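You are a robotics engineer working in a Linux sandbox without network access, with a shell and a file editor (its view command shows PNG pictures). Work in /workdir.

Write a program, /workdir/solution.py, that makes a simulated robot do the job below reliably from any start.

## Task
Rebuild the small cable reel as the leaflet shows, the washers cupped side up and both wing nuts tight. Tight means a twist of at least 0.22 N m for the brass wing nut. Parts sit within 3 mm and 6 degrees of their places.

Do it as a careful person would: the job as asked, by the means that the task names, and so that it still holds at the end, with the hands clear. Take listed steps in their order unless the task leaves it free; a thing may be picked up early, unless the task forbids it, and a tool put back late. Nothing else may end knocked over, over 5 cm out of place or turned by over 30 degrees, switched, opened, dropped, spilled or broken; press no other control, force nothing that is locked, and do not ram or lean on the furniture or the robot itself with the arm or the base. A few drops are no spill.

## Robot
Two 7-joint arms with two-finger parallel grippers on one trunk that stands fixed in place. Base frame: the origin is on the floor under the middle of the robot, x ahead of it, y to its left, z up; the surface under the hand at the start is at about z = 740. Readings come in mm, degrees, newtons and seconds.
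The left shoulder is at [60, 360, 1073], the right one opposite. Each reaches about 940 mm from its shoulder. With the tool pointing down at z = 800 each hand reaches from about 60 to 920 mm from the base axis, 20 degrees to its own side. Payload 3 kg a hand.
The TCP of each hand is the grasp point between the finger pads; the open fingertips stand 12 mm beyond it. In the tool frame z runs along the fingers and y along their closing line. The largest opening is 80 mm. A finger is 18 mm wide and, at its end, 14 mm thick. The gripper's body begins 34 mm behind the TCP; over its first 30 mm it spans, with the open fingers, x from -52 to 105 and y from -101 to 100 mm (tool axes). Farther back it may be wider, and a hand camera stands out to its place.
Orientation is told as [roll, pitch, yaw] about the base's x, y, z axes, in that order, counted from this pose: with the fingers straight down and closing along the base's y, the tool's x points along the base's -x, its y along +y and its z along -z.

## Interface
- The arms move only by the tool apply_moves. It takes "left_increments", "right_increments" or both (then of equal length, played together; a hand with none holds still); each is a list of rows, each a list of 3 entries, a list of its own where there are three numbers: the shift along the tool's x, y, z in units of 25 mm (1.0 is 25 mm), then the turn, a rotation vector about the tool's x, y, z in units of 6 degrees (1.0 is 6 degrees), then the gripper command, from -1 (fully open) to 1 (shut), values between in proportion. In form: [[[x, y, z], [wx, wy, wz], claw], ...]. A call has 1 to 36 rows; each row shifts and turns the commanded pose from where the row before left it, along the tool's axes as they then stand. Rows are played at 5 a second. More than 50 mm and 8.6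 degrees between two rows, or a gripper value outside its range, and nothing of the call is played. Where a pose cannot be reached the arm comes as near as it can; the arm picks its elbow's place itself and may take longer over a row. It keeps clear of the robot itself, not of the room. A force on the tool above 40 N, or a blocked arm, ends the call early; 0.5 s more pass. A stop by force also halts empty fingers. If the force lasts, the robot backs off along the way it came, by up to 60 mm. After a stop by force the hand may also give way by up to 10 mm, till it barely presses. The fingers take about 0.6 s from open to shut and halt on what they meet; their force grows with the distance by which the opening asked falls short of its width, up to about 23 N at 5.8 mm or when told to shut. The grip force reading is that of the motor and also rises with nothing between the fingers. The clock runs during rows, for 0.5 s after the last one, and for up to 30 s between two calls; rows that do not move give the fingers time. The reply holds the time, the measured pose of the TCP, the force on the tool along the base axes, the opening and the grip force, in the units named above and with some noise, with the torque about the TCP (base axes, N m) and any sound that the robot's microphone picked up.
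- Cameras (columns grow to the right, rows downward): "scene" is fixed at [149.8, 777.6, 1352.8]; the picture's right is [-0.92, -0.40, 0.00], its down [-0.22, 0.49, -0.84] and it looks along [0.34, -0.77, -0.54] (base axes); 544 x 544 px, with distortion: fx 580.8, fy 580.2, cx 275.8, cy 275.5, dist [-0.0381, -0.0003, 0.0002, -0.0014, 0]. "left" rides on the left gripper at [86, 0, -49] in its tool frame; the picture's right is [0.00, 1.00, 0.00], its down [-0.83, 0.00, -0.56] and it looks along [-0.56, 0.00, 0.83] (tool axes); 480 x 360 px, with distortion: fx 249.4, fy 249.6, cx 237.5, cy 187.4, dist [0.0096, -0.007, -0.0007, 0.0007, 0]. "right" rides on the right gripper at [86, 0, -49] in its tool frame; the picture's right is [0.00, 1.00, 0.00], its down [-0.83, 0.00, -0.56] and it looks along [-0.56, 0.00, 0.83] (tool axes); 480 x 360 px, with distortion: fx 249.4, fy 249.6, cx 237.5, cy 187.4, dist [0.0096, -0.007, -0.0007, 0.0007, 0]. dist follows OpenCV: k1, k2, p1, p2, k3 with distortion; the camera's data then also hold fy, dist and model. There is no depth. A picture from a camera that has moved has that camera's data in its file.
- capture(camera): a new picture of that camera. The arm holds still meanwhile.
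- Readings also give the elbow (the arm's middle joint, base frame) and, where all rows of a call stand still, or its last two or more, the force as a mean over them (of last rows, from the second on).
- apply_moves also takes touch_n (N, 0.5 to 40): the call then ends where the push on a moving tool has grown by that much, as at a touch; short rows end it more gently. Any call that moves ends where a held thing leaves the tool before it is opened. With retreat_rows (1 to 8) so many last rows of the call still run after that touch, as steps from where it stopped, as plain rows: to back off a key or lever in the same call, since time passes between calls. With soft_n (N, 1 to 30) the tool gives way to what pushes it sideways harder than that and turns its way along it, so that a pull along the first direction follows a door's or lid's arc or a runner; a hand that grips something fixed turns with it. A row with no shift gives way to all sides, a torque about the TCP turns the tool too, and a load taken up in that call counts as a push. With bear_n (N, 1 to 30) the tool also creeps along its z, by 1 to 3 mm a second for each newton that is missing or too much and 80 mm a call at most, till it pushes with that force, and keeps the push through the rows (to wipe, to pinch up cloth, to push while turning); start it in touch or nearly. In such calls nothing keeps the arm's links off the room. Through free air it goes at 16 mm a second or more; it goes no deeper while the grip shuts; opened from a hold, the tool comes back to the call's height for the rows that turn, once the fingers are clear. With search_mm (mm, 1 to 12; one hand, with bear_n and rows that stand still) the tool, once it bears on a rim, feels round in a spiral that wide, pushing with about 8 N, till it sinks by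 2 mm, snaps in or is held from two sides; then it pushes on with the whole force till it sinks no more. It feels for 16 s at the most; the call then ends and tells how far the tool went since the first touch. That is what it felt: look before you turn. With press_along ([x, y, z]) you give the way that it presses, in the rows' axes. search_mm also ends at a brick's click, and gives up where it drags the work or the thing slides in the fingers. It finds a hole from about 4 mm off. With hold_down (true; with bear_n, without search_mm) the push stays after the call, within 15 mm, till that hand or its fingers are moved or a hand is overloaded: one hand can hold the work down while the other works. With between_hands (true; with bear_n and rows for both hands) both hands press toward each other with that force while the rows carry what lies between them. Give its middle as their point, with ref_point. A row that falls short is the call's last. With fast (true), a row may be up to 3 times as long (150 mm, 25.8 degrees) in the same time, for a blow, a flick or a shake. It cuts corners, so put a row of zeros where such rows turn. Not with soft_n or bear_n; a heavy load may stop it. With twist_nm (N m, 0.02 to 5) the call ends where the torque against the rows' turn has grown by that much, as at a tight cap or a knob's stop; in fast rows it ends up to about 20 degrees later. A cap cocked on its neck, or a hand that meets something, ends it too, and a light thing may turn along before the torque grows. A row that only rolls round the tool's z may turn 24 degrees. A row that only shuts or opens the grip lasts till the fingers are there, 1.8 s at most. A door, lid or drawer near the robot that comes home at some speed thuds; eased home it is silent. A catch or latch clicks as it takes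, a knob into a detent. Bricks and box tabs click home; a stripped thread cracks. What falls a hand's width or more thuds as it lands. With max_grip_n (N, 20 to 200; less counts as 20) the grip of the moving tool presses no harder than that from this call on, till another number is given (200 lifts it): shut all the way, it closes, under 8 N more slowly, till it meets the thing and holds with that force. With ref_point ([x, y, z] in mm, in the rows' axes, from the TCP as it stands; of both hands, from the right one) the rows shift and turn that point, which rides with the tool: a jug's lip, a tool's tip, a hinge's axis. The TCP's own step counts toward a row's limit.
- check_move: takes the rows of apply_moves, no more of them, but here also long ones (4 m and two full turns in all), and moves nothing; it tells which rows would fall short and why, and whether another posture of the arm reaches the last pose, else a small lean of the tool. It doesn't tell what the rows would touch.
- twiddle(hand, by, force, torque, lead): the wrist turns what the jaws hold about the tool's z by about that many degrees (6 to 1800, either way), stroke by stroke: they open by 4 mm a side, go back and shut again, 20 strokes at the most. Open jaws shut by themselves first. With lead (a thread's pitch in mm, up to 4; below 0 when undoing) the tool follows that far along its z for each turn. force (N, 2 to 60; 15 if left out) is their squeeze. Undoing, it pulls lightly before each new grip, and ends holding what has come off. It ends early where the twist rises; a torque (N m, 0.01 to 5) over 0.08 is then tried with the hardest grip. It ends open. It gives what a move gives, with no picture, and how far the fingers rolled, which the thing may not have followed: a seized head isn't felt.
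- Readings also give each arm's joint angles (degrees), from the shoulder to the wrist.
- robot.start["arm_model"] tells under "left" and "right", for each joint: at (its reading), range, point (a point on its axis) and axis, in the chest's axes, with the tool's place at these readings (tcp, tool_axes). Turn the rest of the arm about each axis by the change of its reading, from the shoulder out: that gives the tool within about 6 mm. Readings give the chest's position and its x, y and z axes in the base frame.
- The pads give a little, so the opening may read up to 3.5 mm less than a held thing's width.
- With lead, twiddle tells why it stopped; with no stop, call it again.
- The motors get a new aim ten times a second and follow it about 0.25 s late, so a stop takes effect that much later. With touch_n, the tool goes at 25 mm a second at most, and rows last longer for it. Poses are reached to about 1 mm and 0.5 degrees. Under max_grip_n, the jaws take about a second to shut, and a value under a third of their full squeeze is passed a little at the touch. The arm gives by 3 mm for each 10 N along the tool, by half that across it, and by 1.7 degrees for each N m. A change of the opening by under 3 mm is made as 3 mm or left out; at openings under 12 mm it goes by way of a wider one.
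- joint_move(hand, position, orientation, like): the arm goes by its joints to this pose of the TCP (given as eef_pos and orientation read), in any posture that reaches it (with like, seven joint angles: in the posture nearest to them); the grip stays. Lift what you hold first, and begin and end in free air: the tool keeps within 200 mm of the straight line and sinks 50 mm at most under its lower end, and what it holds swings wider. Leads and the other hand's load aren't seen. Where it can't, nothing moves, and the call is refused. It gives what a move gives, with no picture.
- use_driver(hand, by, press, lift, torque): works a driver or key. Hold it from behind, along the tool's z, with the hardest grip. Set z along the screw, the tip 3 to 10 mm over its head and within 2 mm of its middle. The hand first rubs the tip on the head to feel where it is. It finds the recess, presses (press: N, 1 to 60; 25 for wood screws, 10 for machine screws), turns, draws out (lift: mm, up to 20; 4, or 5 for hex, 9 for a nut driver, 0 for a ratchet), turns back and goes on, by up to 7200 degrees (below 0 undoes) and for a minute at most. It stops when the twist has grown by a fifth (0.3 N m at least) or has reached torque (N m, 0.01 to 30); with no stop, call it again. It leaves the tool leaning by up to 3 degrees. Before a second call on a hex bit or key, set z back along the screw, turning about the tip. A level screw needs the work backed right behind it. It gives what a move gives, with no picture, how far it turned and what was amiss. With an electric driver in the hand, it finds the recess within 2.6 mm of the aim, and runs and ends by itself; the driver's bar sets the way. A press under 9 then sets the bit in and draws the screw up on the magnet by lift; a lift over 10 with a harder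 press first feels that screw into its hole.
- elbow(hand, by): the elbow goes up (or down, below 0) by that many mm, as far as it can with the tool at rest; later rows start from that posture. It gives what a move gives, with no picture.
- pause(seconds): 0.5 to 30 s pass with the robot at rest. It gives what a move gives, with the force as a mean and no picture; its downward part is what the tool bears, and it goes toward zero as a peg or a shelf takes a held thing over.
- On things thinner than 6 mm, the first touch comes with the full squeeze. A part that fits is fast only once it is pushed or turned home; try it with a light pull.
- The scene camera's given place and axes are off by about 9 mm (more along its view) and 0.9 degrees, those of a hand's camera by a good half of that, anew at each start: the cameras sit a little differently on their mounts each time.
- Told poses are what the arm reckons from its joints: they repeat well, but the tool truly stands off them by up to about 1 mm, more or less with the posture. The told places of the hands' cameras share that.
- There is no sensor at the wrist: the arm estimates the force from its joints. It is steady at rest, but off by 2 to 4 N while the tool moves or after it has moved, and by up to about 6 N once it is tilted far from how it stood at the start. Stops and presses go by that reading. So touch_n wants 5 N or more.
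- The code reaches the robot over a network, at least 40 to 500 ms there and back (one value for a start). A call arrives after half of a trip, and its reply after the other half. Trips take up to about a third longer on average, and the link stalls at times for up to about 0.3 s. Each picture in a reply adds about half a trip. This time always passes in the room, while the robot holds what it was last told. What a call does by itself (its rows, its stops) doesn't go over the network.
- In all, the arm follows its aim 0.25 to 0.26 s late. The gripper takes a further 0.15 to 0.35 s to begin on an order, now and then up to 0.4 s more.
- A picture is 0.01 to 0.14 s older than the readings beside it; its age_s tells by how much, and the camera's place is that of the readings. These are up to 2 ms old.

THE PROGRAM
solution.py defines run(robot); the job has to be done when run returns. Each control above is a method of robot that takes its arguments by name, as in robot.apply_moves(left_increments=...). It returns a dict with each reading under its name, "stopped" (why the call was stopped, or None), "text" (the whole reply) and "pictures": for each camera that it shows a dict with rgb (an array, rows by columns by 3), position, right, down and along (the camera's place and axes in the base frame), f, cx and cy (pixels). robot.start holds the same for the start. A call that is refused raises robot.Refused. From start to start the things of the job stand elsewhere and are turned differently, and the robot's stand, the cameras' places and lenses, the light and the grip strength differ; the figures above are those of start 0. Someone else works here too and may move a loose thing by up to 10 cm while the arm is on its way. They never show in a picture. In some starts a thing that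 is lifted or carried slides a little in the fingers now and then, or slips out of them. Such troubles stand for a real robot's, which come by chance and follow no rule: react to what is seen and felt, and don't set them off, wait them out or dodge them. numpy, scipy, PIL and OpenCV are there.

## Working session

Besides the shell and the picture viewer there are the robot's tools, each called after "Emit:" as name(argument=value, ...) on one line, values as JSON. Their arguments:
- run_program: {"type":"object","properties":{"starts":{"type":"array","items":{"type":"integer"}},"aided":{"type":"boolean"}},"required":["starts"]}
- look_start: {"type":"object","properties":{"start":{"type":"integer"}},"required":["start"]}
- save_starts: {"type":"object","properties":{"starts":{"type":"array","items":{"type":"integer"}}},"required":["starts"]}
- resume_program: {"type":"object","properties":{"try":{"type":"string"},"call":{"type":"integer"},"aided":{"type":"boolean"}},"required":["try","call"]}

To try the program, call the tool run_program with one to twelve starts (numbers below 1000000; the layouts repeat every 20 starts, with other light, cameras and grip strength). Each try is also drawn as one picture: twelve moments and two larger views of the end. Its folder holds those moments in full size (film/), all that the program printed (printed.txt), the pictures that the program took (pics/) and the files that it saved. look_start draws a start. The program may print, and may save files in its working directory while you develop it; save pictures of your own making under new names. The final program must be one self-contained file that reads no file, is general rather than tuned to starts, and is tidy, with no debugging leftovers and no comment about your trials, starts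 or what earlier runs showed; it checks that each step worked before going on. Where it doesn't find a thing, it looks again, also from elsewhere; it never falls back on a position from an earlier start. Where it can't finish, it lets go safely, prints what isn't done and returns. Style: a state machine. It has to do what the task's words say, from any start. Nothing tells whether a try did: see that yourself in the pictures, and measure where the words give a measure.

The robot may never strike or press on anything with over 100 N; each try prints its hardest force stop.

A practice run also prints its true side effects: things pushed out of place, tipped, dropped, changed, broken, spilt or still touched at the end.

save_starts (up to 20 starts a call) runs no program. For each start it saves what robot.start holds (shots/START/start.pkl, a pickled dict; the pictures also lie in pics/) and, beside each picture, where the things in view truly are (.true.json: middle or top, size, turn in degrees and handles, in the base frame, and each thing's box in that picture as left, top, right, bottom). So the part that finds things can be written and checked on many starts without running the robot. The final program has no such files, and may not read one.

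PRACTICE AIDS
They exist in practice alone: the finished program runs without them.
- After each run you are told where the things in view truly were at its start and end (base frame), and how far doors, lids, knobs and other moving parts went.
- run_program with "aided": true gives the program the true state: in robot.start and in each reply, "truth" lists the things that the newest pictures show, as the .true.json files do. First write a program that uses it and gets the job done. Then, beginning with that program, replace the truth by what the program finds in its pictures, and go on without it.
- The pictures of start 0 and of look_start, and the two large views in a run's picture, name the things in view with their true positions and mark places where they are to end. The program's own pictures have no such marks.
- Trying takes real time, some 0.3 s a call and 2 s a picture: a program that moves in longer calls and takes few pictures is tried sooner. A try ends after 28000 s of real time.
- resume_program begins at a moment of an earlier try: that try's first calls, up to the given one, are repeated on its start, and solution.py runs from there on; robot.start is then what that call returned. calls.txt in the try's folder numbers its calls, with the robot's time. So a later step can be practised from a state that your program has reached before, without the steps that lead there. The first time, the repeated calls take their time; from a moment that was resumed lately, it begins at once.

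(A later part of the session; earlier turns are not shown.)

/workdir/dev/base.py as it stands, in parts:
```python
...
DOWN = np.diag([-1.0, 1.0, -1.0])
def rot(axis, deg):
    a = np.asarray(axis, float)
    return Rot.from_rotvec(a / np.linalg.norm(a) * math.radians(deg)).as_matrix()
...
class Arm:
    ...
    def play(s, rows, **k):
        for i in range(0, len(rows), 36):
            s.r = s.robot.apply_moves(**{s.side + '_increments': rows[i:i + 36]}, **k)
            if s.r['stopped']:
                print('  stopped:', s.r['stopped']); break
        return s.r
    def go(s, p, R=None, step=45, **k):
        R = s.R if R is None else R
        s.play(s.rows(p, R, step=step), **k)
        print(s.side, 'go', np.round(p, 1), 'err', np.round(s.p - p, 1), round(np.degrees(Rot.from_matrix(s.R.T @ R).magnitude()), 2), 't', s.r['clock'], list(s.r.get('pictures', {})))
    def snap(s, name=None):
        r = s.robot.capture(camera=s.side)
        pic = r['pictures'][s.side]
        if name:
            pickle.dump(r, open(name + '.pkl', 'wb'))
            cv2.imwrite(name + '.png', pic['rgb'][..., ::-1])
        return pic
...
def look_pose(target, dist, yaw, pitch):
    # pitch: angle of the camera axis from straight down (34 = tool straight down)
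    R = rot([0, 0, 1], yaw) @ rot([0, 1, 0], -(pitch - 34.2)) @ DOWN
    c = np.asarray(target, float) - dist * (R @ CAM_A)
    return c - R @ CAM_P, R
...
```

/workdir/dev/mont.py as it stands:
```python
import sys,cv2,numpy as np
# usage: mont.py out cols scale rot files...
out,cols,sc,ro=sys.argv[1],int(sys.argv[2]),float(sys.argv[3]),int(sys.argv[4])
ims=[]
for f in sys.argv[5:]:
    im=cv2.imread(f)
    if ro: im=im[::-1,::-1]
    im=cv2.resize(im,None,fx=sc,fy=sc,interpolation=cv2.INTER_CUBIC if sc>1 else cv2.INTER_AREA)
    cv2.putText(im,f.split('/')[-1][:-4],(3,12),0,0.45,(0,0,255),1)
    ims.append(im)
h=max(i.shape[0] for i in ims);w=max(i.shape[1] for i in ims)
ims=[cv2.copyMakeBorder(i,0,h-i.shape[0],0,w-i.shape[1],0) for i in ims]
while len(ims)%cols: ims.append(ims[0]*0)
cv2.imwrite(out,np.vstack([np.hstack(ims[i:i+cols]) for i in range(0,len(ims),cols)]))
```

Emit:
run_program(starts=[0], aided=true)

```text
start 0: the program ran to its end; ended at 110 s after 68 calls; force stops 0; side effects: none; picture: runs/003_start0/film.png
truly, at the start (base frame, mm): bolted reel flange middle [456.0, 15.0, 803.0], turned 45.0 degrees; reel stave middle [390.0, 363.0, 801.0], turned 5.0 degrees; reel stave middle [395.0, 295.0, 801.0], turned 5.0 degrees; reel stave middle [401.0, 227.0, 801.0], turned 5.0 degrees; reel stave middle [509.0, 373.0, 801.0], turned 5.0 degrees; reel stave middle [515.0, 305.0, 801.0], turned 5.0 degrees; reel stave middle [521.0, 238.0, 801.0], turned 5.0 degrees; loose reel flange middle [477.0, -260.0, 790.0], turned -90.0 degrees; cupped washer middle [320.0, -178.0, 761.0], turned -90.0 degrees; cupped washer middle [320.0, -230.0, 761.0], turned -90.0 degrees; brass wing nut middle [370.0, -338.0, 757.0],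 turned 139.0 degrees; brass wing nut middle [320.0, -340.0, 762.0], turned 0.0 degrees; flange board middle [432.0, -260.0, 762.0], turned -90.0 degrees; stave board middle [455.0, 300.0, 750.0], turned -85.0 degrees; leaflet middle [741.0, 78.0, 873.0], turned -93.0 degrees
truly, at the end (base frame, mm): bolted reel flange middle [456.0, 15.0, 803.0], turned 45.0 degrees; reel stave middle [401.0, 227.0, 801.0], turned 5.0 degrees; reel stave middle [521.0, 238.0, 801.0], turned 5.0 degrees; loose reel flange middle [477.0, -260.0, 790.0], turned -90.0 degrees; cupped washer middle [320.0, -178.0, 761.0], turned -90.0 degrees; cupped washer middle [320.0, -230.0, 761.0], turned -90.0 degrees; brass wing nut middle [370.0, -338.0, 757.0], turned 139.0 degrees; brass wing nut middle [320.0, -340.0, 762.0], turned 0.0 degrees; flange board middle [432.0, -260.0, 762.0], turned -90.0 degrees; leaflet middle [741.0, 78.0, 873.0], turned -93.0 degrees; stave board middle [455.0, 300.0, 750.0], turned -85.0 degrees
t 27.0 []
left go [457.5  17.6 917.2] err [-1.  -0.7 -0.5] 8.5 t 32.7 []
left go [387.8  15.  933.4] err [ 67.4   1.3 -16.5] 71.11 t 34.5 []
left go [441.6  96.8 926.8] err [ 12.6 -80.6  -8.8] 148.95 t 36.3 []
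left go [458.4  13.6 995.2] err [ -5.3   1.8 -77.3] 98.31 t 38.1 []
left go [485.9  28.7 897. ] err [-33.4 -14.6  21.1] 130.7 t 40.0 []
left go [456.7  62.3 900.1] err [ -5.4 -47.6  17.9] 123.48 t 41.9 []
left go [ 456  100 1000] err [ -5.7 -85.9 -81. ] 113.45 t 43.7 []
left go [530.8 306.4 890.8] err [ -80.8 -291.4   28.3] 68.16 t 44.9 []
left go [527.2 294.8 890.8] err [ -77.7 -278.9   28.2] 109.47 t 46.6 []
left go [516.4 289.2 890.8] err [ -67.9 -273.8   28.2] 152.75 t 48.3 []
left go [ 456  300 1000] err [  -8.1 -283.3  -80.4] 68.85 t 50.1 []
left go [473.4 300.  991.5] err [ -25.6 -282.4  -72. ] 67.53 t 51.3 []
left go [454.4 307.3 992.5] err [  -8.  -289.1  -71.8] 152.11 t 53.1 []
left go [ 456  350 1000] err [ -10.4 -330.2  -78.8] 68.43 t 54.9 []
right go [ 511.6 -260.   900.5] err [-0.2  0.8  0.2] 0.1 t 56.7 []
right go [ 477.  -225.4  900.5] err [0.5 0.5 0.5] 0.14 t 60.7 []
right go [ 465.4 -253.3  914.6] err [ 0.4 -1.1 -0. ] 0.3 t 63.9 []
  stopped: stopped in row 14 (right hand): the arm was blocked (forearm on something outside); the commanded pose is now the measured one
right go [ 483.7 -271.6  914.6] err [-9.  20.5 -1.2] 56.27 t 69.6 []
  stopped: stopped in row 2 (right hand): the arm was blocked (forearm on something outside); the commanded pose is now the measured one
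right go [ 437.5 -260.   928.4] err [ 36.2  20.7 -14.6] 114.59 t 72.9 []
right go [ 466.3 -320.9  919.5] err [-0.4  0.5 -0. ] 0.35 t 78.7 []
right go [ 482.4 -256.9 1011.5] err [-0.5 -0.   0.2] 0.42 t 81.8 []
right go [ 477 -480  950] err [ 1.4 -0.5 -0.3] 0.62 t 85.2 []
  stopped: stopped in row 5 (right hand): the arm was blocked (forearm on something outside); the commanded pose is now the measured one
right go [ 477.  -460.3  844.6] err [-0.9 -9.3 42.7] 18.8 t 89.2 []
right go [ 477 -480  950] err [-0.2  0.6 -0.1] 0.14 t 91.5 []
right go [ 320 -400  900] err [-0.5 -0.2  0. ] 0.14 t 96.1 []
right go [ 320.  -343.3  810.3] err [1.2 0.7 0.4] 0.43 t 98.0 []
right go [ 320.  -253.7  817. ] err [-1.  -0.5 -0.4] 0.44 t 100.0 []
right go [ 320 -400  900] err [ 0.1 -0.1  0. ] 0.44 t 102.5 []
right go [ 320 -320  792] err [-1.2 -0.5 -0.5] 0.3 t 104.1 []
right go [ 320 -200  792] err [0.6 1.4 0.7] 0.32 t 106.3 []
right go [ 320 -300  900] err [-0.6 -0.9 -1.5] 0.58 t 110.3 []
```

```bash
cd /workdir; head -12 runs/003_start0/printed.txt; cd runs/003_start0; python3 ../../dev/mont.py ../../m2.png 3 1.25 1 fi0.png fi1.png ped0.png nu0.png wa0.png nu1.png; python3 - <<'E'
import pickle
for n in 'bf0 bf1 bf2 bf3 lf0 lf1 lf2 lf3 lf4 lf5 ped0 nu0'.split():
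    r=pickle.load(open(n+'.pkl','rb')); s='left' if n[0]=='b' else 'right'
    print(n,r[s+'_eef_pos'],r[s+'_orientation'],r[s+'_joint angles'],r[s+'_elbow'])
E
```

```text
right go [520 -60 960] err [ 0.3 -0.2 -0.3] 0.2 t 2.0 []
left go [ 500  313 1000] err [-0.4 -0.2  0.1] 0.33 t 5.3 []
left go [520.3  87.3 962.4] err [ 1.9 -0.   0.2] 0.25 t 8.3 []
left go [437.2  83.8 955.6] err [-0.8  0.4 -1.4] 0.44 t 10.9 []
left go [ 500  313 1000] err [0.3 0.2 1.5] 0.42 t 15.0 []
right go [ 520 -300 1000] err [ 0.1 -0.6 -0.5] 0.24 t 17.1 []
left go [487.1  15.  904.4] err [-0.9 -1.4  0.3] 0.23 t 19.6 []
left go [456.  -16.1 904.4] err [0.3 0.6 0.3] 0.2 t 23.7 []
left go [453.4  13.5 917.2] err [-0.3  0.4  0.5] 0.49 t 27.0 []
left go [457.5  17.6 917.2] err [-1.  -0.7 -0.5] 8.5 t 32.7 []
left go [387.8  15.  933.4] err [ 67.4   1.3 -16.5] 71.11 t 34.5 []
left go [441.6  96.8 926.8] err [ 12.6 -80.6  -8.8] 148.95 t 36.3 []Traceback (most recent call last):
  File "<stdin>", line 4, in <module>
KeyError: 'left_eef_pos'
```

View /workdir/m2.png

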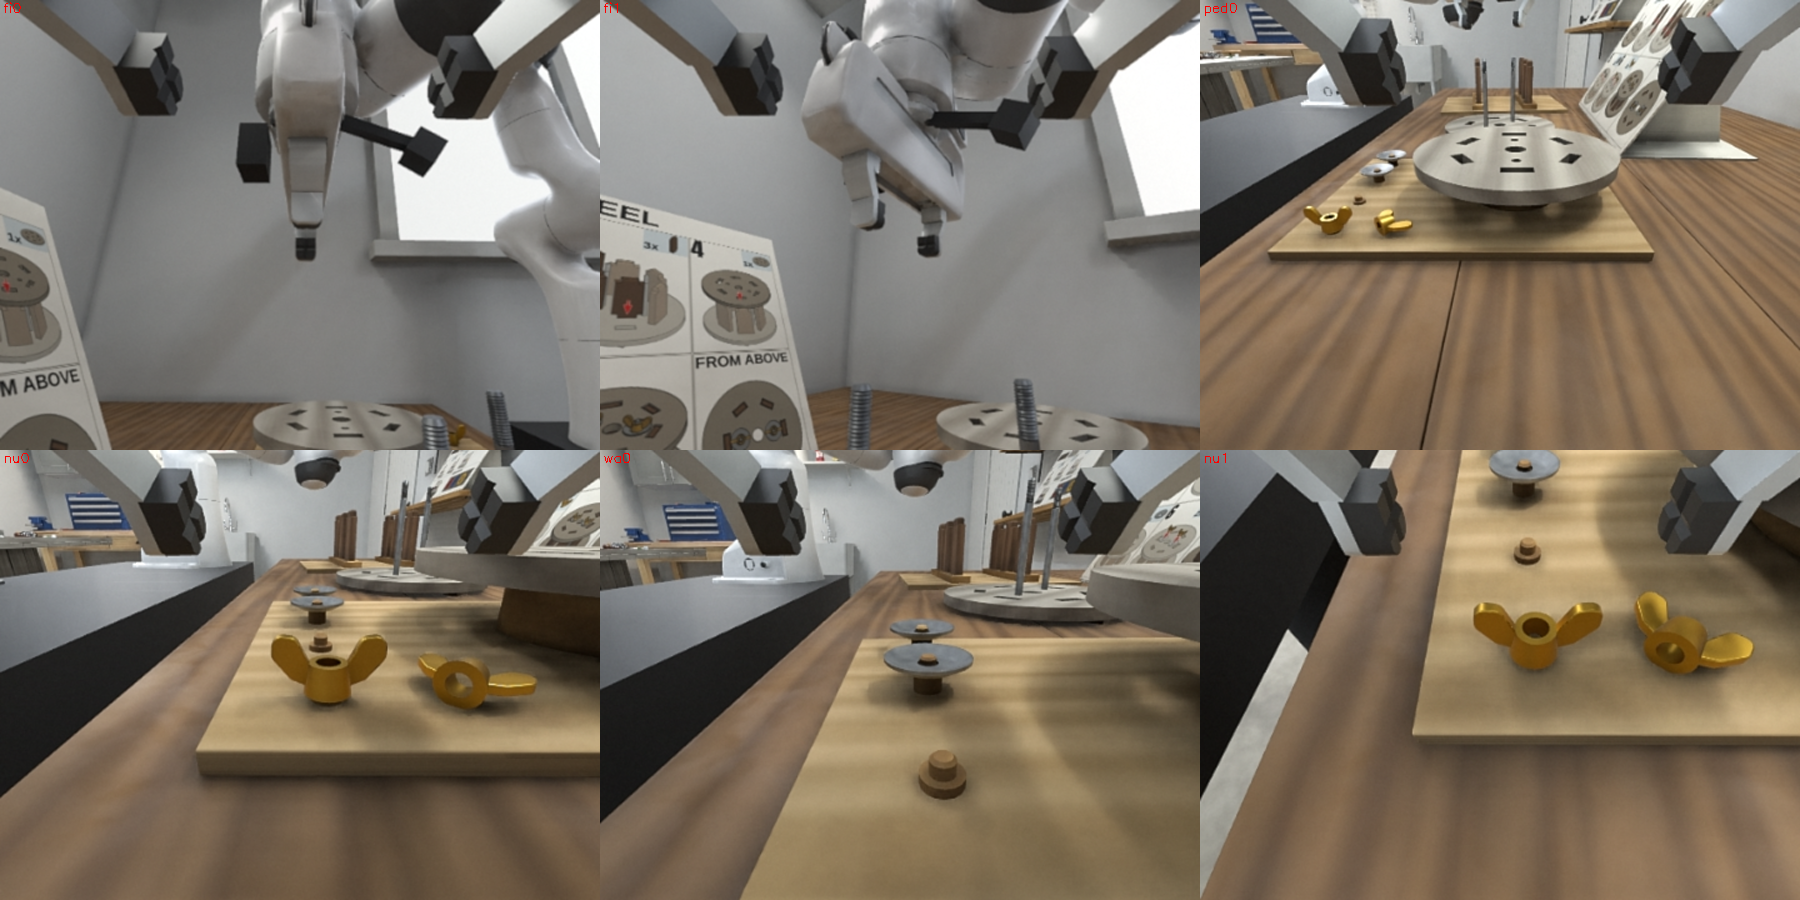

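View /workdir/runs/003_start0/film.png

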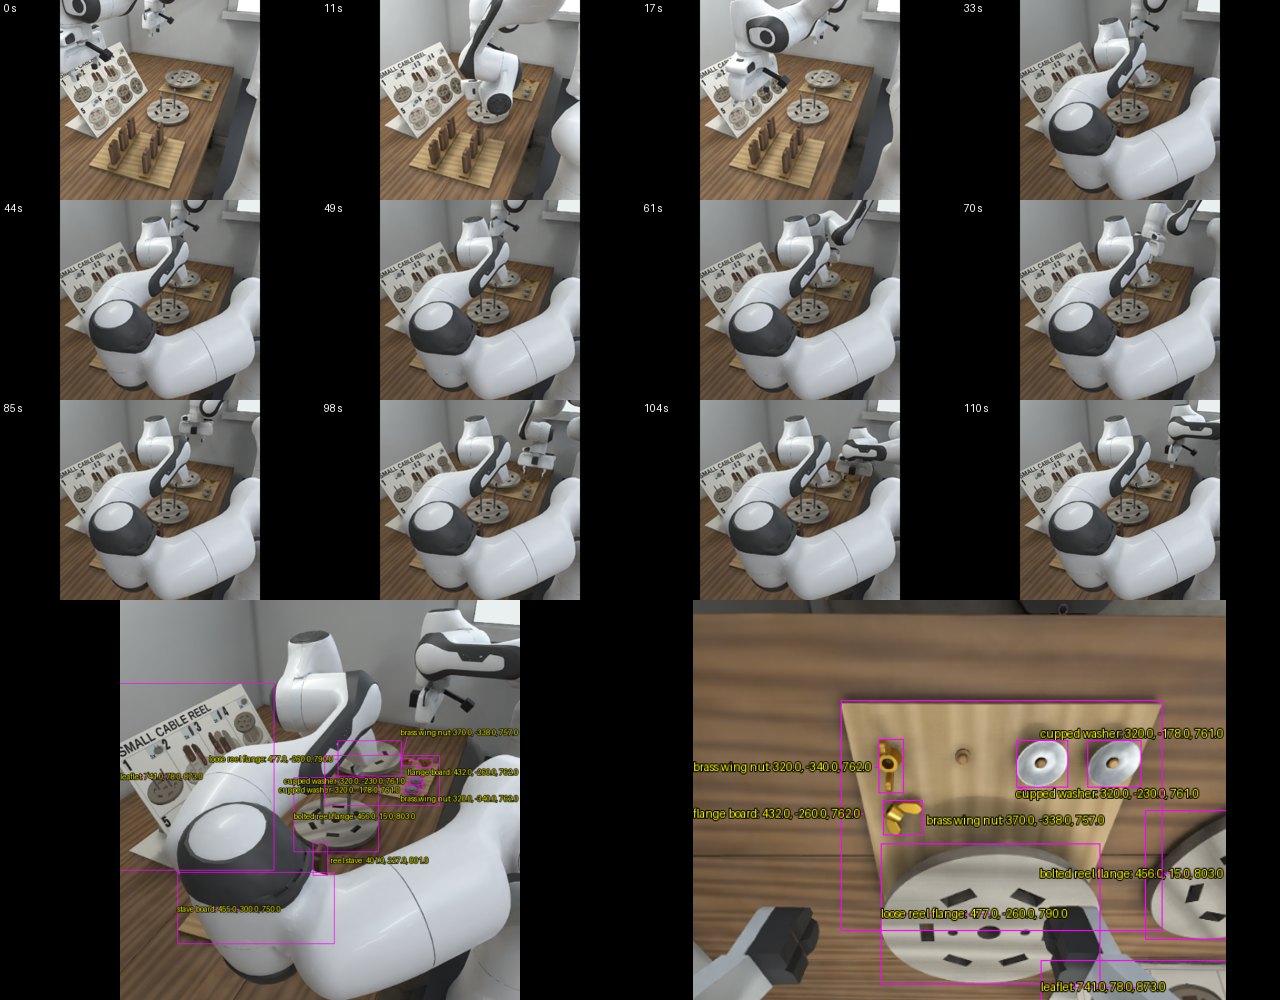

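```bash
cd /workdir; cat > dev/crop.py <<'E'
import sys,cv2,numpy as np
# usage: crop.py out cols scale  file:x0,y0,x1,y1 ... (coords in the picture turned by 180 degrees)
out,cols,sc=sys.argv[1],int(sys.argv[2]),float(sys.argv[3])
ims=[]
for a in sys.argv[4:]:
    f,b=a.split(':'); x0,y0,x1,y1=map(int,b.split(','))
    im=cv2.imread(f)[::-1,::-1][y0:y1,x0:x1]
    im=(255*(im/255.)**0.7).astype(np.uint8)
    im=cv2.resize(im,None,fx=sc,fy=sc,interpolation=cv2.INTER_CUBIC)
    ims.append(im)
h=max(i.shape[0] for i in ims);w=max(i.shape[1] for i in ims)
ims=[cv2.copyMakeBorder(i,0,h-i.shape[0],0,w-i.shape[1],0) for i in ims]
while len(ims)%cols: ims.append(ims[0]*0)
cv2.imwrite(out,np.vstack([np.hstack(ims[i:i+cols]) for i in range(0,len(ims),cols)]))
E
cd runs/003_start0; python3 ../../dev/crop.py ../../m.png 3 4.5 nu1.png:70,0,180,100 nu1.png:350,0,460,100 fi1.png:180,110,290,210 nu0.png:210,130,320,230 nu0.png:325,130,435,230 wa0.png:205,120,315,220
```

```text
(no output)
```

View /workdir/m.png

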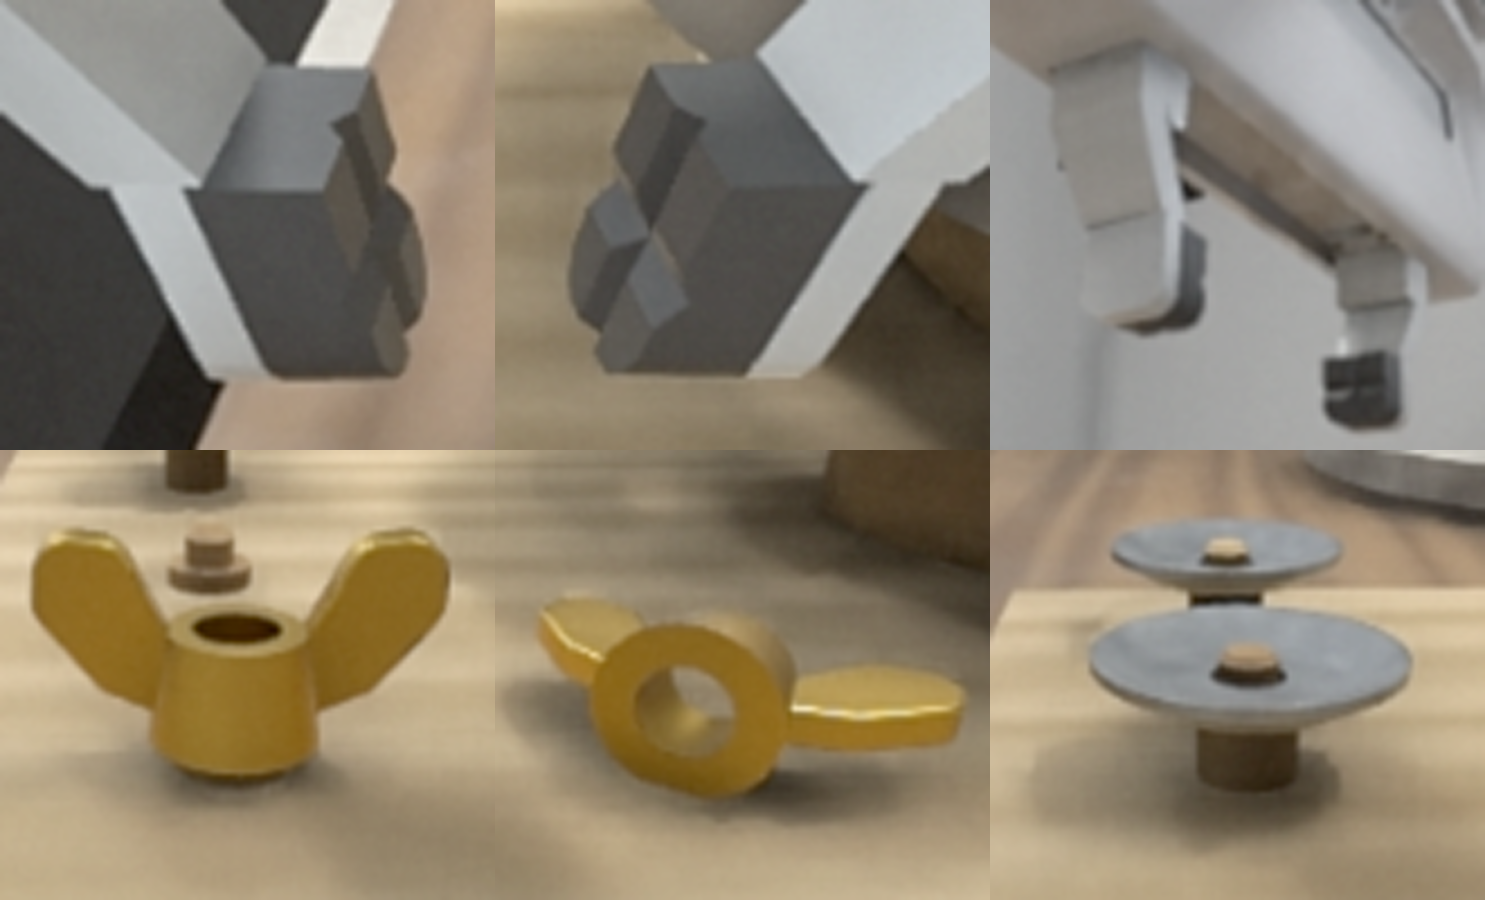

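```bash
cd /workdir; cat > dev/vis.py <<'E'
import math, pickle, numpy as np, cv2
from scipy.spatial.transform import Rotation as Rot
from scipy.ndimage import map_coordinates
from scipy.optimize import least_squares
class View:
    def __init__(s, pic):
        s.rgb = np.asarray(pic['rgb'])
        s.gray = cv2.GaussianBlur(s.rgb.astype(np.float32).mean(2), (0, 0), 0.6)
        u, _, vt = np.linalg.svd(np.array([pic['right'], pic['down'], pic['along']], float).T)
        s.R, s.p = u @ vt, np.array(pic['position'], float)
        s.f = np.array([pic['f'], pic.get('fy', pic['f'])]); s.c = np.array([pic['cx'], pic['cy']])
        s.dist = np.array(pic.get('dist', np.zeros(5)), float)
    def pose(s, fix):
        return s.R @ Rot.from_rotvec(np.radians(fix[3:6])).as_matrix(), s.p + s.R @ fix[:3]
    def project(s, P, fix=np.zeros(6)):
        R, p = s.pose(fix)
        q = (np.asarray(P, float) - p) @ R
        x, y = q[..., 0] / q[..., 2], q[..., 1] / q[..., 2]
        k1, k2, p1, p2, k3 = s.dist
        r = x * x + y * y
        g = 1 + r * (k1 + r * (k2 + r * k3))
        return np.stack([x * g + 2 * p1 * x * y + p2 * (r + 2 * x * x), y * g + p1 * (r + 2 * y * y) + 2 * p2 * x * y], -1) * s.f + s.c
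    def ray(s, uv, fix=np.zeros(6)):
        K = np.array([[s.f[0], 0, s.c[0]], [0, s.f[1], s.c[1]], [0, 0, 1]])
        n = cv2.undistortPoints(np.asarray(uv, float).reshape(-1, 1, 2), K, s.dist).reshape(-1, 2)
        R, p = s.pose(fix)
        d = np.c_[n, np.ones(len(n))] @ R.T
        return p, d / np.linalg.norm(d, axis=1, keepdims=True)
    def on_plane(s, uv, z, fix=np.zeros(6)):
        p, d = s.ray(uv, fix)
        return p + d * ((z - p[2]) / d[:, 2])[:, None]
def load(f):
    r = pickle.load(open(f, 'rb'))
    return View(list(r['pictures'].values())[0])
def find_edges(v, fix, P, T, N, reach, img=None, sign=1, thr=4):
    # N: 3d direction toward the brighter side
    img = v.gray if img is None else img
    q = v.project(P, fix); t = v.project(P + T, fix) - q; m = v.project(P + N, fix) - q
    t /= np.linalg.norm(t, axis=1, keepdims=True)
    n = np.stack([-t[:, 1], t[:, 0]], 1); n *= np.sign((n * m).sum(1))[:, None]
    s = np.arange(-reach - 1, reach + 1.01, 0.25)
    prof = 0
    for k in (-1, 0, 1):
        xy = q[:, None] + s[None, :, None] * n[:, None] + k * t[:, None]
        prof = prof + map_coordinates(img, [xy[..., 1], xy[..., 0]], order=1, mode='nearest') / 3
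    g = (prof[:, 6:] - prof[:, :-6]) / 1.5; s = s[3:-3]
    g = np.abs(g) if sign == 0 else g * sign
    i = np.clip(g.argmax(1), 1, len(s) - 2); a = np.arange(len(q))
    g0, g1, g2 = g[a, i - 1], g[a, i], g[a, i + 1]
    off = s[i] + 0.25 * np.clip(0.5 * (g0 - g2) / np.minimum(g0 - 2 * g1 + g2, -1e-6), -1, 1)
    h, w = img.shape
    ok = (g1 > thr) & (g1 >= g0) & (g1 >= g2) & (q[:, 0] > 4) & (q[:, 0] < w - 5) & (q[:, 1] > 4) & (q[:, 1] < h - 5)
    return q + off[:, None] * n, n, ok
def ring(c, r, n, inward):
    a = np.arange(n) * 2 * np.pi / n
    u = np.stack([np.cos(a), np.sin(a), 0 * a], 1)
    return np.asarray(c) + r * u, np.stack([-u[:, 1], u[:, 0], 0 * a], 1), -u if inward else u
def rz(d):
    c, s = math.cos(math.radians(d)), math.sin(math.radians(d))
    return np.array([[c, -s, 0], [s, c, 0], [0, 0, 1]])
def flange_model(g, holes):
    Rf, rs, sl, sw, rc, rb, rh = g
    parts = [ring([0, 0, 0], Rf, 120, True), ring([0, 0, 0], rc, 16, False)]
    if holes: parts += [ring([k * rb, 0, 0], rh, 10, False) for k in (-1, 1)]
    for k in range(6):
        R = rz(60 * k); P = []; T = []; N = []
        for sg in (-1, 1):
            for t in np.linspace(-.4, .4, 8): P.append([rs + sg * sw / 2, t * sl, 0]); T.append([0, 1, 0]); N.append([sg, 0, 0])
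            for t in np.linspace(-.25, .25, 3): P.append([rs + t * sw, sg * sl / 2, 0]); T.append([1, 0, 0]); N.append([0, sg, 0])
        parts.append([np.array(A) @ R.T for A in (P, T, N)])
    return [np.vstack([p[i] for p in parts]) for i in range(3)]
def show(v, pts, name, sc=2.5):
    im = cv2.resize(v.rgb[..., ::-1], None, fx=sc, fy=sc, interpolation=cv2.INTER_CUBIC)
    for col, Q in pts:
        for q in Q:
            if np.all(np.abs(q) < 1e4): cv2.circle(im, tuple(int(round(x)) for x in ((q + .5) * sc - .5) * 16), 16, col, -1, cv2.LINE_AA, 4)
    cv2.imwrite(name, im[::-1, ::-1])
E
cat > dev/g1.py <<'E'
from vis import *
np.set_printoptions(precision=2, suppress=True, linewidth=160)
def fit(views, x0, holes):
    x = np.r_[x0, np.zeros(6), 100, 58, 30, 13.5, 11, 34, 4.7]
    for reach in (9, 6, 3, 2, 1.5, 1.5):
        def world(x):
            P, T, N = flange_model(x[10:], holes); R = rz(x[3]); return P @ R.T + x[:3], T @ R.T, N @ R.T
        obs = [find_edges(v, x[4:10], *world(x), reach) for v in views]
        x_ = x.copy()
        def res(x, split=False):
            P = world(x)[0]
            r = [((v.project(P, x[4:10]) - q) * n).sum(1)[ok] for v, (q, n, ok) in zip(views, obs)]
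            if split: return r
            return np.concatenate(r + [x[4:7] / 50, x[7:10] / 5, (x[10:] - x_[10:]) * (30 if reach > 4 else .01)])
        x = least_squares(res, x, loss='cauchy', f_scale=reach / 5).x
    print(x[:4], x[4:10], x[10:]); print([(len(r), round(float(np.median(np.abs(r))), 2)) for r in res(x, True)])
    for v, (q, n, ok) in zip(views, obs):
        def r1(y):
            P = world(np.r_[y, x[4:]])[0]; return ((v.project(P, x[4:10]) - q) * n).sum(1)[ok]
        print('   ', least_squares(r1, x[:4], loss='cauchy', f_scale=.3).x - x[:4])
    show(views[0], [((0, 0, 255), views[0].project(world(x)[0], x[4:10]))], '../m.png')
    return x
d = '../runs/003_start0/'
fit([load(d + f'lf{i}.pkl') for i in (0, 1, 2, 3, 4, 5, 6)], [477, -260, 796, -90], True)
fit([load(d + f'bf{i}.pkl') for i in (0, 1, 2)] + [load(f'../runs/002_start0/bf{i}.pkl') for i in (0, 1)], [456, 15, 757, 45], False)
E
cd dev; python3 g1.py
```

```text
[ 476.87 -260.46  795.83  -90.27] [8.9  0.23 2.9  0.39 0.39 0.21] [99.62 57.8  28.49 12.57 10.66 33.89  4.39]
[(264, 0.18), (266, 0.19), (266, 0.19), (258, 0.21), (258, 0.12), (286, 0.19), (265, 0.12)]
    [-0.19  0.05 -0.04  0.02]
    [ 0.16  0.13 -0.1  -0.02]
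    [-0.28 -0.03 -0.22 -0.04]
    [ 0.28  0.08  0.34 -0.  ]
    [-0.02  0.04  0.25  0.02]
    [ 0.19  0.14 -0.33  0.02]
    [-0.02 -0.12  0.3   0.03]
[456.13  13.87 756.66  45.3 ] [ 0.57  2.26 -0.1  -0.1   0.09 -0.45] [99.71 57.91 28.57 12.71 10.57 34.    4.7 ]
[(260, 0.06), (261, 0.07), (262, 0.07), (263, 0.07), (263, 0.09)]
    [-0.02  0.    0.   -0.02]
    [-0.    0.05  0.02  0.02]
    [-0.01 -0.03  0.02 -0.03]
    [ 0.09 -0.05 -0.11  0.03]
    [-0.08  0.04  0.08  0.01]
```

```bash
cd /workdir; cat > dev/e3.py <<'E'
def run(robot):
    L, Rr = Arm(robot, 'left'), Arm(robot, 'right')
    L.go([500, 300, 1000], DOWN)
    # is a call relative to the commanded or the measured pose?
    for k in range(3):
        L.play([[[0,0,0],[0,0,0],-1]]); print('still', L.p, L.r['left_orientation'], L.r['clock'], L.r['left_ft_force'])
    for d in (0.2, 0.2, 0.2, 0.5, 0.5, -0.5, -0.5, -0.6, 2, -2, 10, -10):
        L.play([[[0,d/25,0],[0,0,0],-1]]); print('dy', d, L.p, L.r['left_orientation'], L.r['clock'], L.r['left_ft_force'])
    r = robot.check_move(left_increments=[[[-10,0,0],[0,0,0],-1], [[-10,0,0],[0,0,0],-1]])
    print(r)
    r = robot.check_move(left_increments=[[[0,0,0],[0,0,-25],-1]])
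    print(r['text'])
    L.go(*look_pose([515, 305, 845], 120, 5, 40)); L.snap('st0')
    L.go(*look_pose([515, 305, 845], 120, -40, 40)); L.snap('st1')
    L.go(*look_pose([515, 305, 845], 120, -85, 40)); L.snap('st2')
    L.go([456, 300, 1000], DOWN)
    L.go(*look_pose([455, 300, 845], 230, 0, 10)); L.snap('st3')
    L.go(*look_pose([455, 300, 845], 230, -85, 20)); L.snap('st4')
    L.go([395, 295, 960], rot([0,0,1], 5) @ DOWN); L.snap('st5')
    L.go([395, 295, 880], rot([0,0,1], 5) @ DOWN); L.snap('st6')
    L.go([456, 200, 1000], DOWN)
    L.go(*look_pose([456, 15, 850], 150, -45, 50)); L.snap('bolt0')
    L.go(*look_pose([480, 39, 860], 115, -45, 70)); L.snap('bolt1')
    L.go([456, 200, 1000], DOWN)
    L.go([900, 200, 1000], DOWN); print(L.r['text'])
    L.go([700, 200, 1000], DOWN); print(L.r['text'])
E
cat dev/base.py dev/e3.py > solution.py
```

```text
(no output)
```

Emit:
run_program(starts=[0])

```text
start 0: the program ran to its end; ended at 60 s after 41 calls; force stops 0; side effects: none; picture: runs/004_start0/film.png
truly, at the start (base frame, mm): bolted reel flange middle [456.0, 15.0, 803.0], turned 45.0 degrees; reel stave middle [390.0, 363.0, 801.0], turned 5.0 degrees; reel stave middle [395.0, 295.0, 801.0], turned 5.0 degrees; reel stave middle [401.0, 227.0, 801.0], turned 5.0 degrees; reel stave middle [509.0, 373.0, 801.0], turned 5.0 degrees; reel stave middle [515.0, 305.0, 801.0], turned 5.0 degrees; reel stave middle [521.0, 238.0, 801.0], turned 5.0 degrees; loose reel flange middle [477.0, -260.0, 790.0], turned -90.0 degrees; cupped washer middle [320.0, -178.0, 761.0], turned -90.0 degrees; cupped washer middle [320.0, -230.0, 761.0], turned -90.0 degrees; brass wing nut middle [370.0, -338.0, 757.0], turned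 139.0 degrees; brass wing nut middle [320.0, -340.0, 762.0], turned 0.0 degrees; flange board middle [432.0, -260.0, 762.0], turned -90.0 degrees; stave board middle [455.0, 300.0, 750.0], turned -85.0 degrees; leaflet middle [741.0, 78.0, 873.0], turned -93.0 degrees
truly, at the end (base frame, mm): bolted reel flange middle [456.0, 15.0, 803.0], turned 45.0 degrees; reel stave middle [390.0, 363.0, 801.0], turned 5.0 degrees; reel stave middle [395.0, 295.0, 801.0], turned 5.0 degrees; reel stave middle [401.0, 227.0, 801.0], turned 5.0 degrees; reel stave middle [509.0, 373.0, 801.0], turned 5.0 degrees; reel stave middle [515.0, 305.0, 801.0], turned 5.0 degrees; reel stave middle [521.0, 238.0, 801.0], turned 5.0 degrees; loose reel flange middle [477.0, -260.0, 790.0], turned -90.0 degrees; cupped washer middle [320.0, -178.0, 761.0], turned -90.0 degrees; cupped washer middle [320.0, -230.0, 761.0], turned -90.0 degrees; brass wing nut middle [370.0, -338.0, 757.0], turned 139.0 degrees; brass wing nut middle [320.0, -340.0, 762.0], turned 0.0 degrees; leaflet middle [790.0, 85.0, 873.0], turned -103.0 degrees; flange board middle [432.0, -260.0, 762.0], turned -90.0 degrees; stave board middle [455.0, 300.0, 750.0], turned -85.0 degrees
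t go [528.3 306.2 896.9] err [ 0.7 -0.8  0.7] 0.14 t 21.1 []
left go [525.3 296.4 896.9] err [-0.1  1.2 -0.8] 0.14 t 23.9 []
left go [516.2 291.7 896.9] err [-0.2 -0.3 -0.1] 0.27 t 26.7 []
left go [ 456  300 1000] err [-0.1 -0.4  0.2] 0.42 t 30.6 []
left go [473.4 300.  991.5] err [ 0.2  0.5 -0. ] 0.38 t 32.4 []
left go [454.4 307.3 992.5] err [-0.3  0.1 -0.4] 0.12 t 36.1 []
left go [395 295 960] err [ 0.1 -0.2  0.8] 0.41 t 40.3 []
left go [395 295 880] err [-0.2 -0.4 -0.2] 0.3 t 42.5 []
left go [ 456  200 1000] err [0.7 0.3 0.7] 0.2 t 45.0 []
left go [442.7  28.3 922.7] err [-0.7 -0.2 -1.1] 0.25 t 47.2 []
left go [473.2  45.8 909.9] err [-0.1 -0.5  0.3] 0.1 t 49.4 []
left go [ 456  200 1000] err [ 1.   0.5 -0.1] 0.17 t 53.2 []
left go [ 900  200 1000] err [-61.9  -1.    0.1] 0.22 t 56.4 []
clock: 56.4
left_eef_pos: [838.1, 199.0, 1000.1]
left_orientation: [0.0, -0.1, -0.2]
left_ft_force: [-2.4, -0.2, 0.1]
left_torque: [0.0, -0.28, 0.05]
left_finger_gap: 79.9
left_grasp_force: 0.0
left_joint angles: [-158.7, -68.6, 140.0, 25.0, 36.8, 91.6, 5.4]
left_elbow: [374.9, 294.0, 1130.1]
left hand out of reach, approached as far as the arm can: row 9 (row 9: the arm is stretched; short by 17.0 mm and 0.0 degrees)
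right_eef_pos: [641.1, -251.2, 1037.7]
right_orientation: [0.0, 0.0, 0.0]
right_ft_force: [-2.8, 0.3, 1.4]
right_torque: [-0.11, -0.41, -0.08]
right_finger_gap: 79.9
right_grasp_force: 0.0
right_joint angles: [5.8, 9.2, 5.0, 111.9, -0.9, 59.0, 11.2]
right_elbow: [190.1, -339.0, 1372.0]
left joints allow a turn about the tool's z of: [210.0, -110.0]
chest position: [-0.0, 0.4, 1072.9]
chest axes: [[1.0, 0.0001, -0.0001], [-0.0001, 1.0, -0.0002], [0.0001, 0.0002, 1.0]]
left go [ 700  200 1000] err [ 0.9 -0.5 -0.5] 0.14 t 59.3 []
clock: 59.3
left_eef_pos: [700.9, 199.5, 999.5]
left_orientation: [-0.1, 0.1, 0.0]
left_ft_force: [-1.3, 1.6, 0.8]
left_torque: [-0.13, 0.1, 0.21]
left_finger_gap: 79.9
left_grasp_force: 0.0
left_joint angles: [-112.0, -48.4, 108.4, 94.4, 47.9, 73.5, -12.9]
left_elbow: [227.9, 154.1, 1263.1]
right_eef_pos: [640.8, -251.7, 1037.5]
right_orientation: [0.0, 0.0, 0.0]
right_ft_force: [-3.1, 0.0, 1.1]
right_torque: [-0.06, -0.33, 0.06]
right_finger_gap: 79.9
right_grasp_force: 0.0
right_joint angles: [5.8, 9.2, 5.0, 111.9, -0.9, 59.0, 11.2]
right_elbow: [190.1, -339.9, 1372.1]
left joints allow a turn about the tool's z of: [210.0, -140.0]
chest position: [-0.1, 0.2, 1072.9]
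chest axes: [[1.0, 0.0, 0.0], [0.0, 1.0, 0.0], [0.0, 0.0, 1.0]]
```

```bash
cd /workdir/runs/004_start0; grep -v '^right_\|^chest' printed.txt | cut -c1-700;  python3 ../../dev/mont.py ../../m2.png 3 1.2 1 st0.png st1.png st2.png st3.png st6.png bolt1.png
```

```text
left go [ 500  300 1000] err [-0.3  0.2 -0.5] 0.2 t 1.4 []
still [499.6 300.1 999.8] [0.0, 0.0, 0.0] 2.5 [-0.2, 0.2, 0.5]
still [499.6 300.1 999.8] [0.0, 0.0, 0.0] 3.6 [-0.3, 0.3, 0.5]
still [499.6 300.1 999.8] [0.0, 0.0, 0.0] 4.8 [-0.4, 0.4, 0.5]
dy 0.2 [499.6 300.1 999.8] [0.0, 0.0, 0.0] 6.0 [-0.3, 0.2, 0.5]
dy 0.2 [499.6 300.1 999.8] [0.0, 0.0, 0.0] 7.1 [-0.2, 0.3, 0.4]
dy 0.2 [ 499.2  301.1 1000. ] [0.0, 0.0, 0.0] 8.2 [-0.6, 0.3, 0.6]
dy 0.5 [ 500.1  301.4 1000.1] [0.0, 0.0, 0.0] 9.3 [-0.5, 0.3, 0.5]
dy 0.5 [ 499.9  301.1 1000.2] [0.0, 0.0, 0.0] 10.5 [-0.7, 0.3, 0.3]
dy -0.5 [ 499.9  301.1 1000.2] [0.0, 0.0, 0.0] 11.7 [-0.8, 0.2, 0.3]
dy -0.5 [ 499.9  301.1 1000.2] [0.0, 0.0, 0.0] 12.9 [-0.5, 0.1, 0.2]
dy -0.6 [500.3 300.  999.9] [0.0, 0.0, 0.0] 14.1 [-0.8, 0.1, 0.4]
dy 2 [500.1 302.1 999.9] [0.0, 0.0, 0.0] 15.2 [-1.0, 0.1, 0.8]
dy -2 [ 499.7  300.1 1000. ] [0.0, 0.0, 0.0] 16.4 [-0.2, 0.1, 0.9]
dy 10 [ 500.2  309.9 1000. ] [0.0, 0.0, 0.0] 17.5 [0.4, -0.2, 1.5]
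dy -10 [ 499.3  300.1 1000.2] [0.0, 0.0, 0.0] 18.6 [0.1, 0.3, 1.2]
{'stopped': None, 'text': 'left hand would fall short: row 2 (row 2: the arm is stretched; short by 148.0 mm and 0.0 degrees; no clear posture reaches the last pose from here)', 'left hand would fall short': 'row 2 (row 2: the arm is stretched; short by 148.0 mm and 0.0 degrees; no clear posture reaches the last pose from here)', 'pictures': {}}
every row is in reach
left go [528.3 306.2 896.9] err [ 0.7 -0.8  0.7] 0.14 t 21.1 []
left go [525.3 296.4 896.9] err [-0.1  1.2 -0.8] 0.14 t 23.9 []
left go [516.2 291.7 896.9] err [-0.2 -0.3 -0.1] 0.27 t 26.7 []
left go [ 456  300 1000] err [-0.1 -0.4  0.2] 0.42 t 30.6 []
left go [473.4 300.  991.5] err [ 0.2  0.5 -0. ] 0.38 t 32.4 []
left go [454.4 307.3 992.5] err [-0.3  0.1 -0.4] 0.12 t 36.1 []
left go [395 295 960] err [ 0.1 -0.2  0.8] 0.41 t 40.3 []
left go [395 295 880] err [-0.2 -0.4 -0.2] 0.3 t 42.5 []
left go [ 456  200 1000] err [0.7 0.3 0.7] 0.2 t 45.0 []
left go [442.7  28.3 922.7] err [-0.7 -0.2 -1.1] 0.25 t 47.2 []
left go [473.2  45.8 909.9] err [-0.1 -0.5  0.3] 0.1 t 49.4 []
left go [ 456  200 1000] err [ 1.   0.5 -0.1] 0.17 t 53.2 []
left go [ 900  200 1000] err [-61.9  -1.    0.1] 0.22 t 56.4 []
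clock: 56.4
left_eef_pos: [838.1, 199.0, 1000.1]
left_orientation: [0.0, -0.1, -0.2]
left_ft_force: [-2.4, -0.2, 0.1]
left_torque: [0.0, -0.28, 0.05]
left_finger_gap: 79.9
left_grasp_force: 0.0
left_joint angles: [-158.7, -68.6, 140.0, 25.0, 36.8, 91.6, 5.4]
left_elbow: [374.9, 294.0, 1130.1]
left hand out of reach, approached as far as the arm can: row 9 (row 9: the arm is stretched; short by 17.0 mm and 0.0 degrees)
left joints allow a turn about the tool's z of: [210.0, -110.0]
left go [ 700  200 1000] err [ 0.9 -0.5 -0.5] 0.14 t 59.3 []
clock: 59.3
left_eef_pos: [700.9, 199.5, 999.5]
left_orientation: [-0.1, 0.1, 0.0]
left_ft_force: [-1.3, 1.6, 0.8]
left_torque: [-0.13, 0.1, 0.21]
left_finger_gap: 79.9
left_grasp_force: 0.0
left_joint angles: [-112.0, -48.4, 108.4, 94.4, 47.9, 73.5, -12.9]
left_elbow: [227.9, 154.1, 1263.1]
left joints allow a turn about the tool's z of: [210.0, -140.0]
```

View /workdir/m2.png

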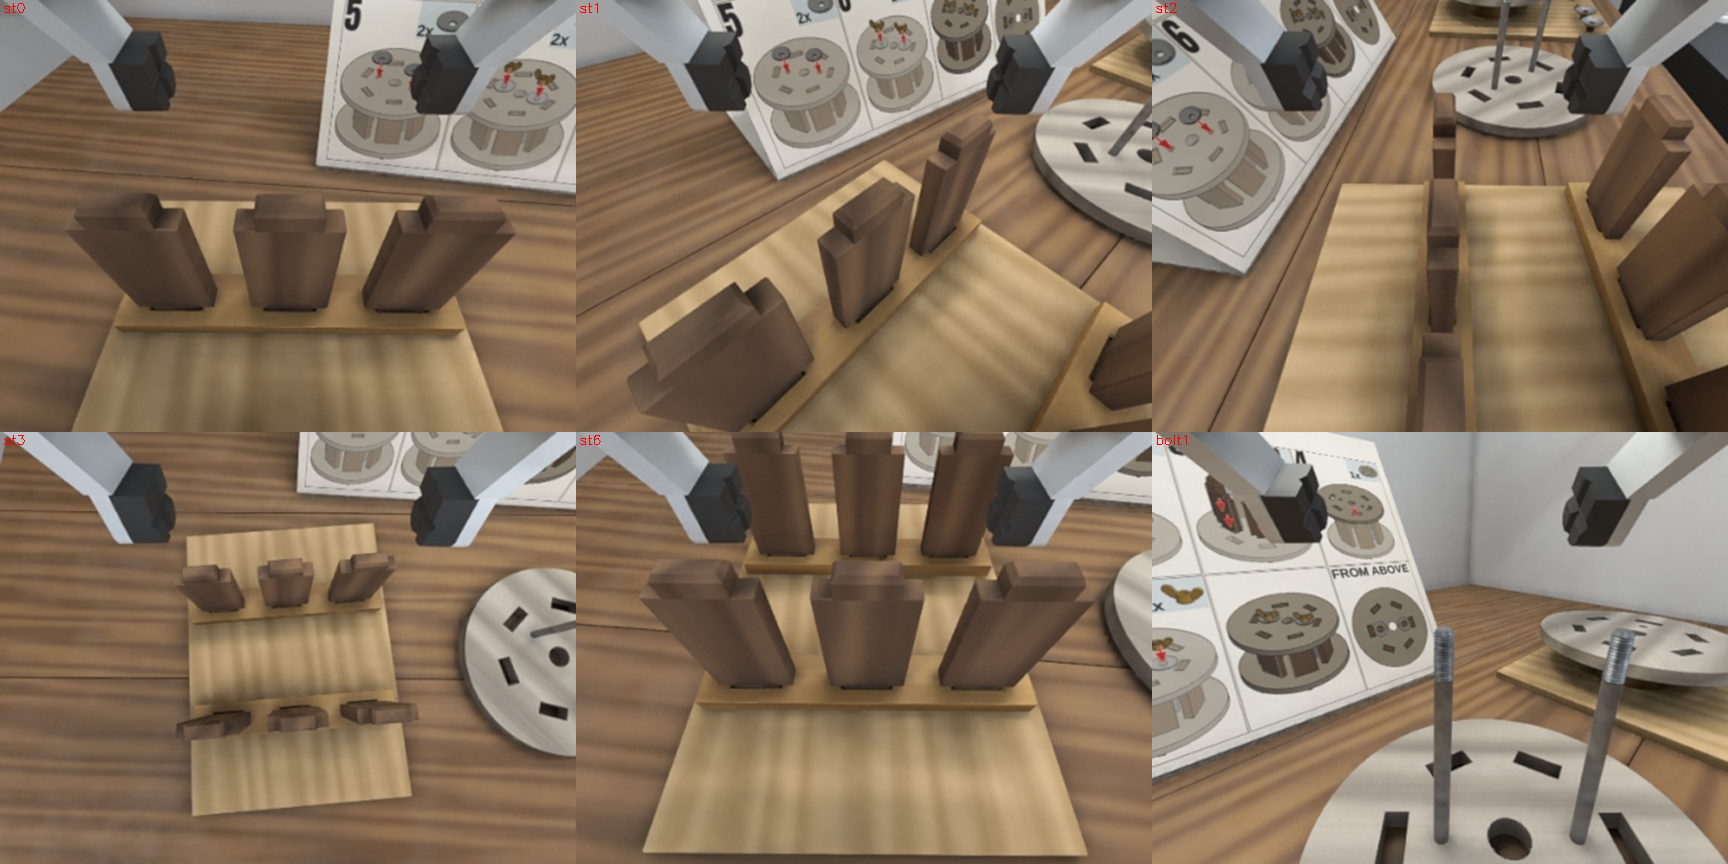

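```bash
cd /workdir/runs/004_start0; python3 ../../dev/crop.py ../../m.png 3 4 st0.png:175,145,305,275 st1.png:180,140,310,280 st2.png:180,130,310,290 st1.png:30,220,200,360 st2.png:350,60,480,220 bolt1.png:190,140,300,260; cat > ../../dev/k.py <<'E'
import sys,re
E
head -c 600 calls.txt
```

```text
1 1.4 s apply_moves
2 2.5 s apply_moves
3 3.6 s apply_moves
4 4.8 s apply_moves
5 6.0 s apply_moves
6 7.1 s apply_moves
7 8.2 s apply_moves
8 9.3 s apply_moves
9 10.5 s apply_moves
10 11.7 s apply_moves
11 12.9 s apply_moves
12 14.1 s apply_moves
13 15.2 s apply_moves
14 16.4 s apply_moves
15 17.5 s apply_moves
16 18.6 s apply_moves
17 19.0 s check_move
18 19.6 s check_move
19 21.1 s apply_moves
20 21.6 s capture
21 23.9 s apply_moves
22 24.3 s capture
23 26.7 s apply_moves
24 27.2 s capture
25 30.6 s apply_moves
26 32.4 s apply_moves
27 32.8 s capture
28 36.1 s apply_moves
29 36.6 s capture
3
```

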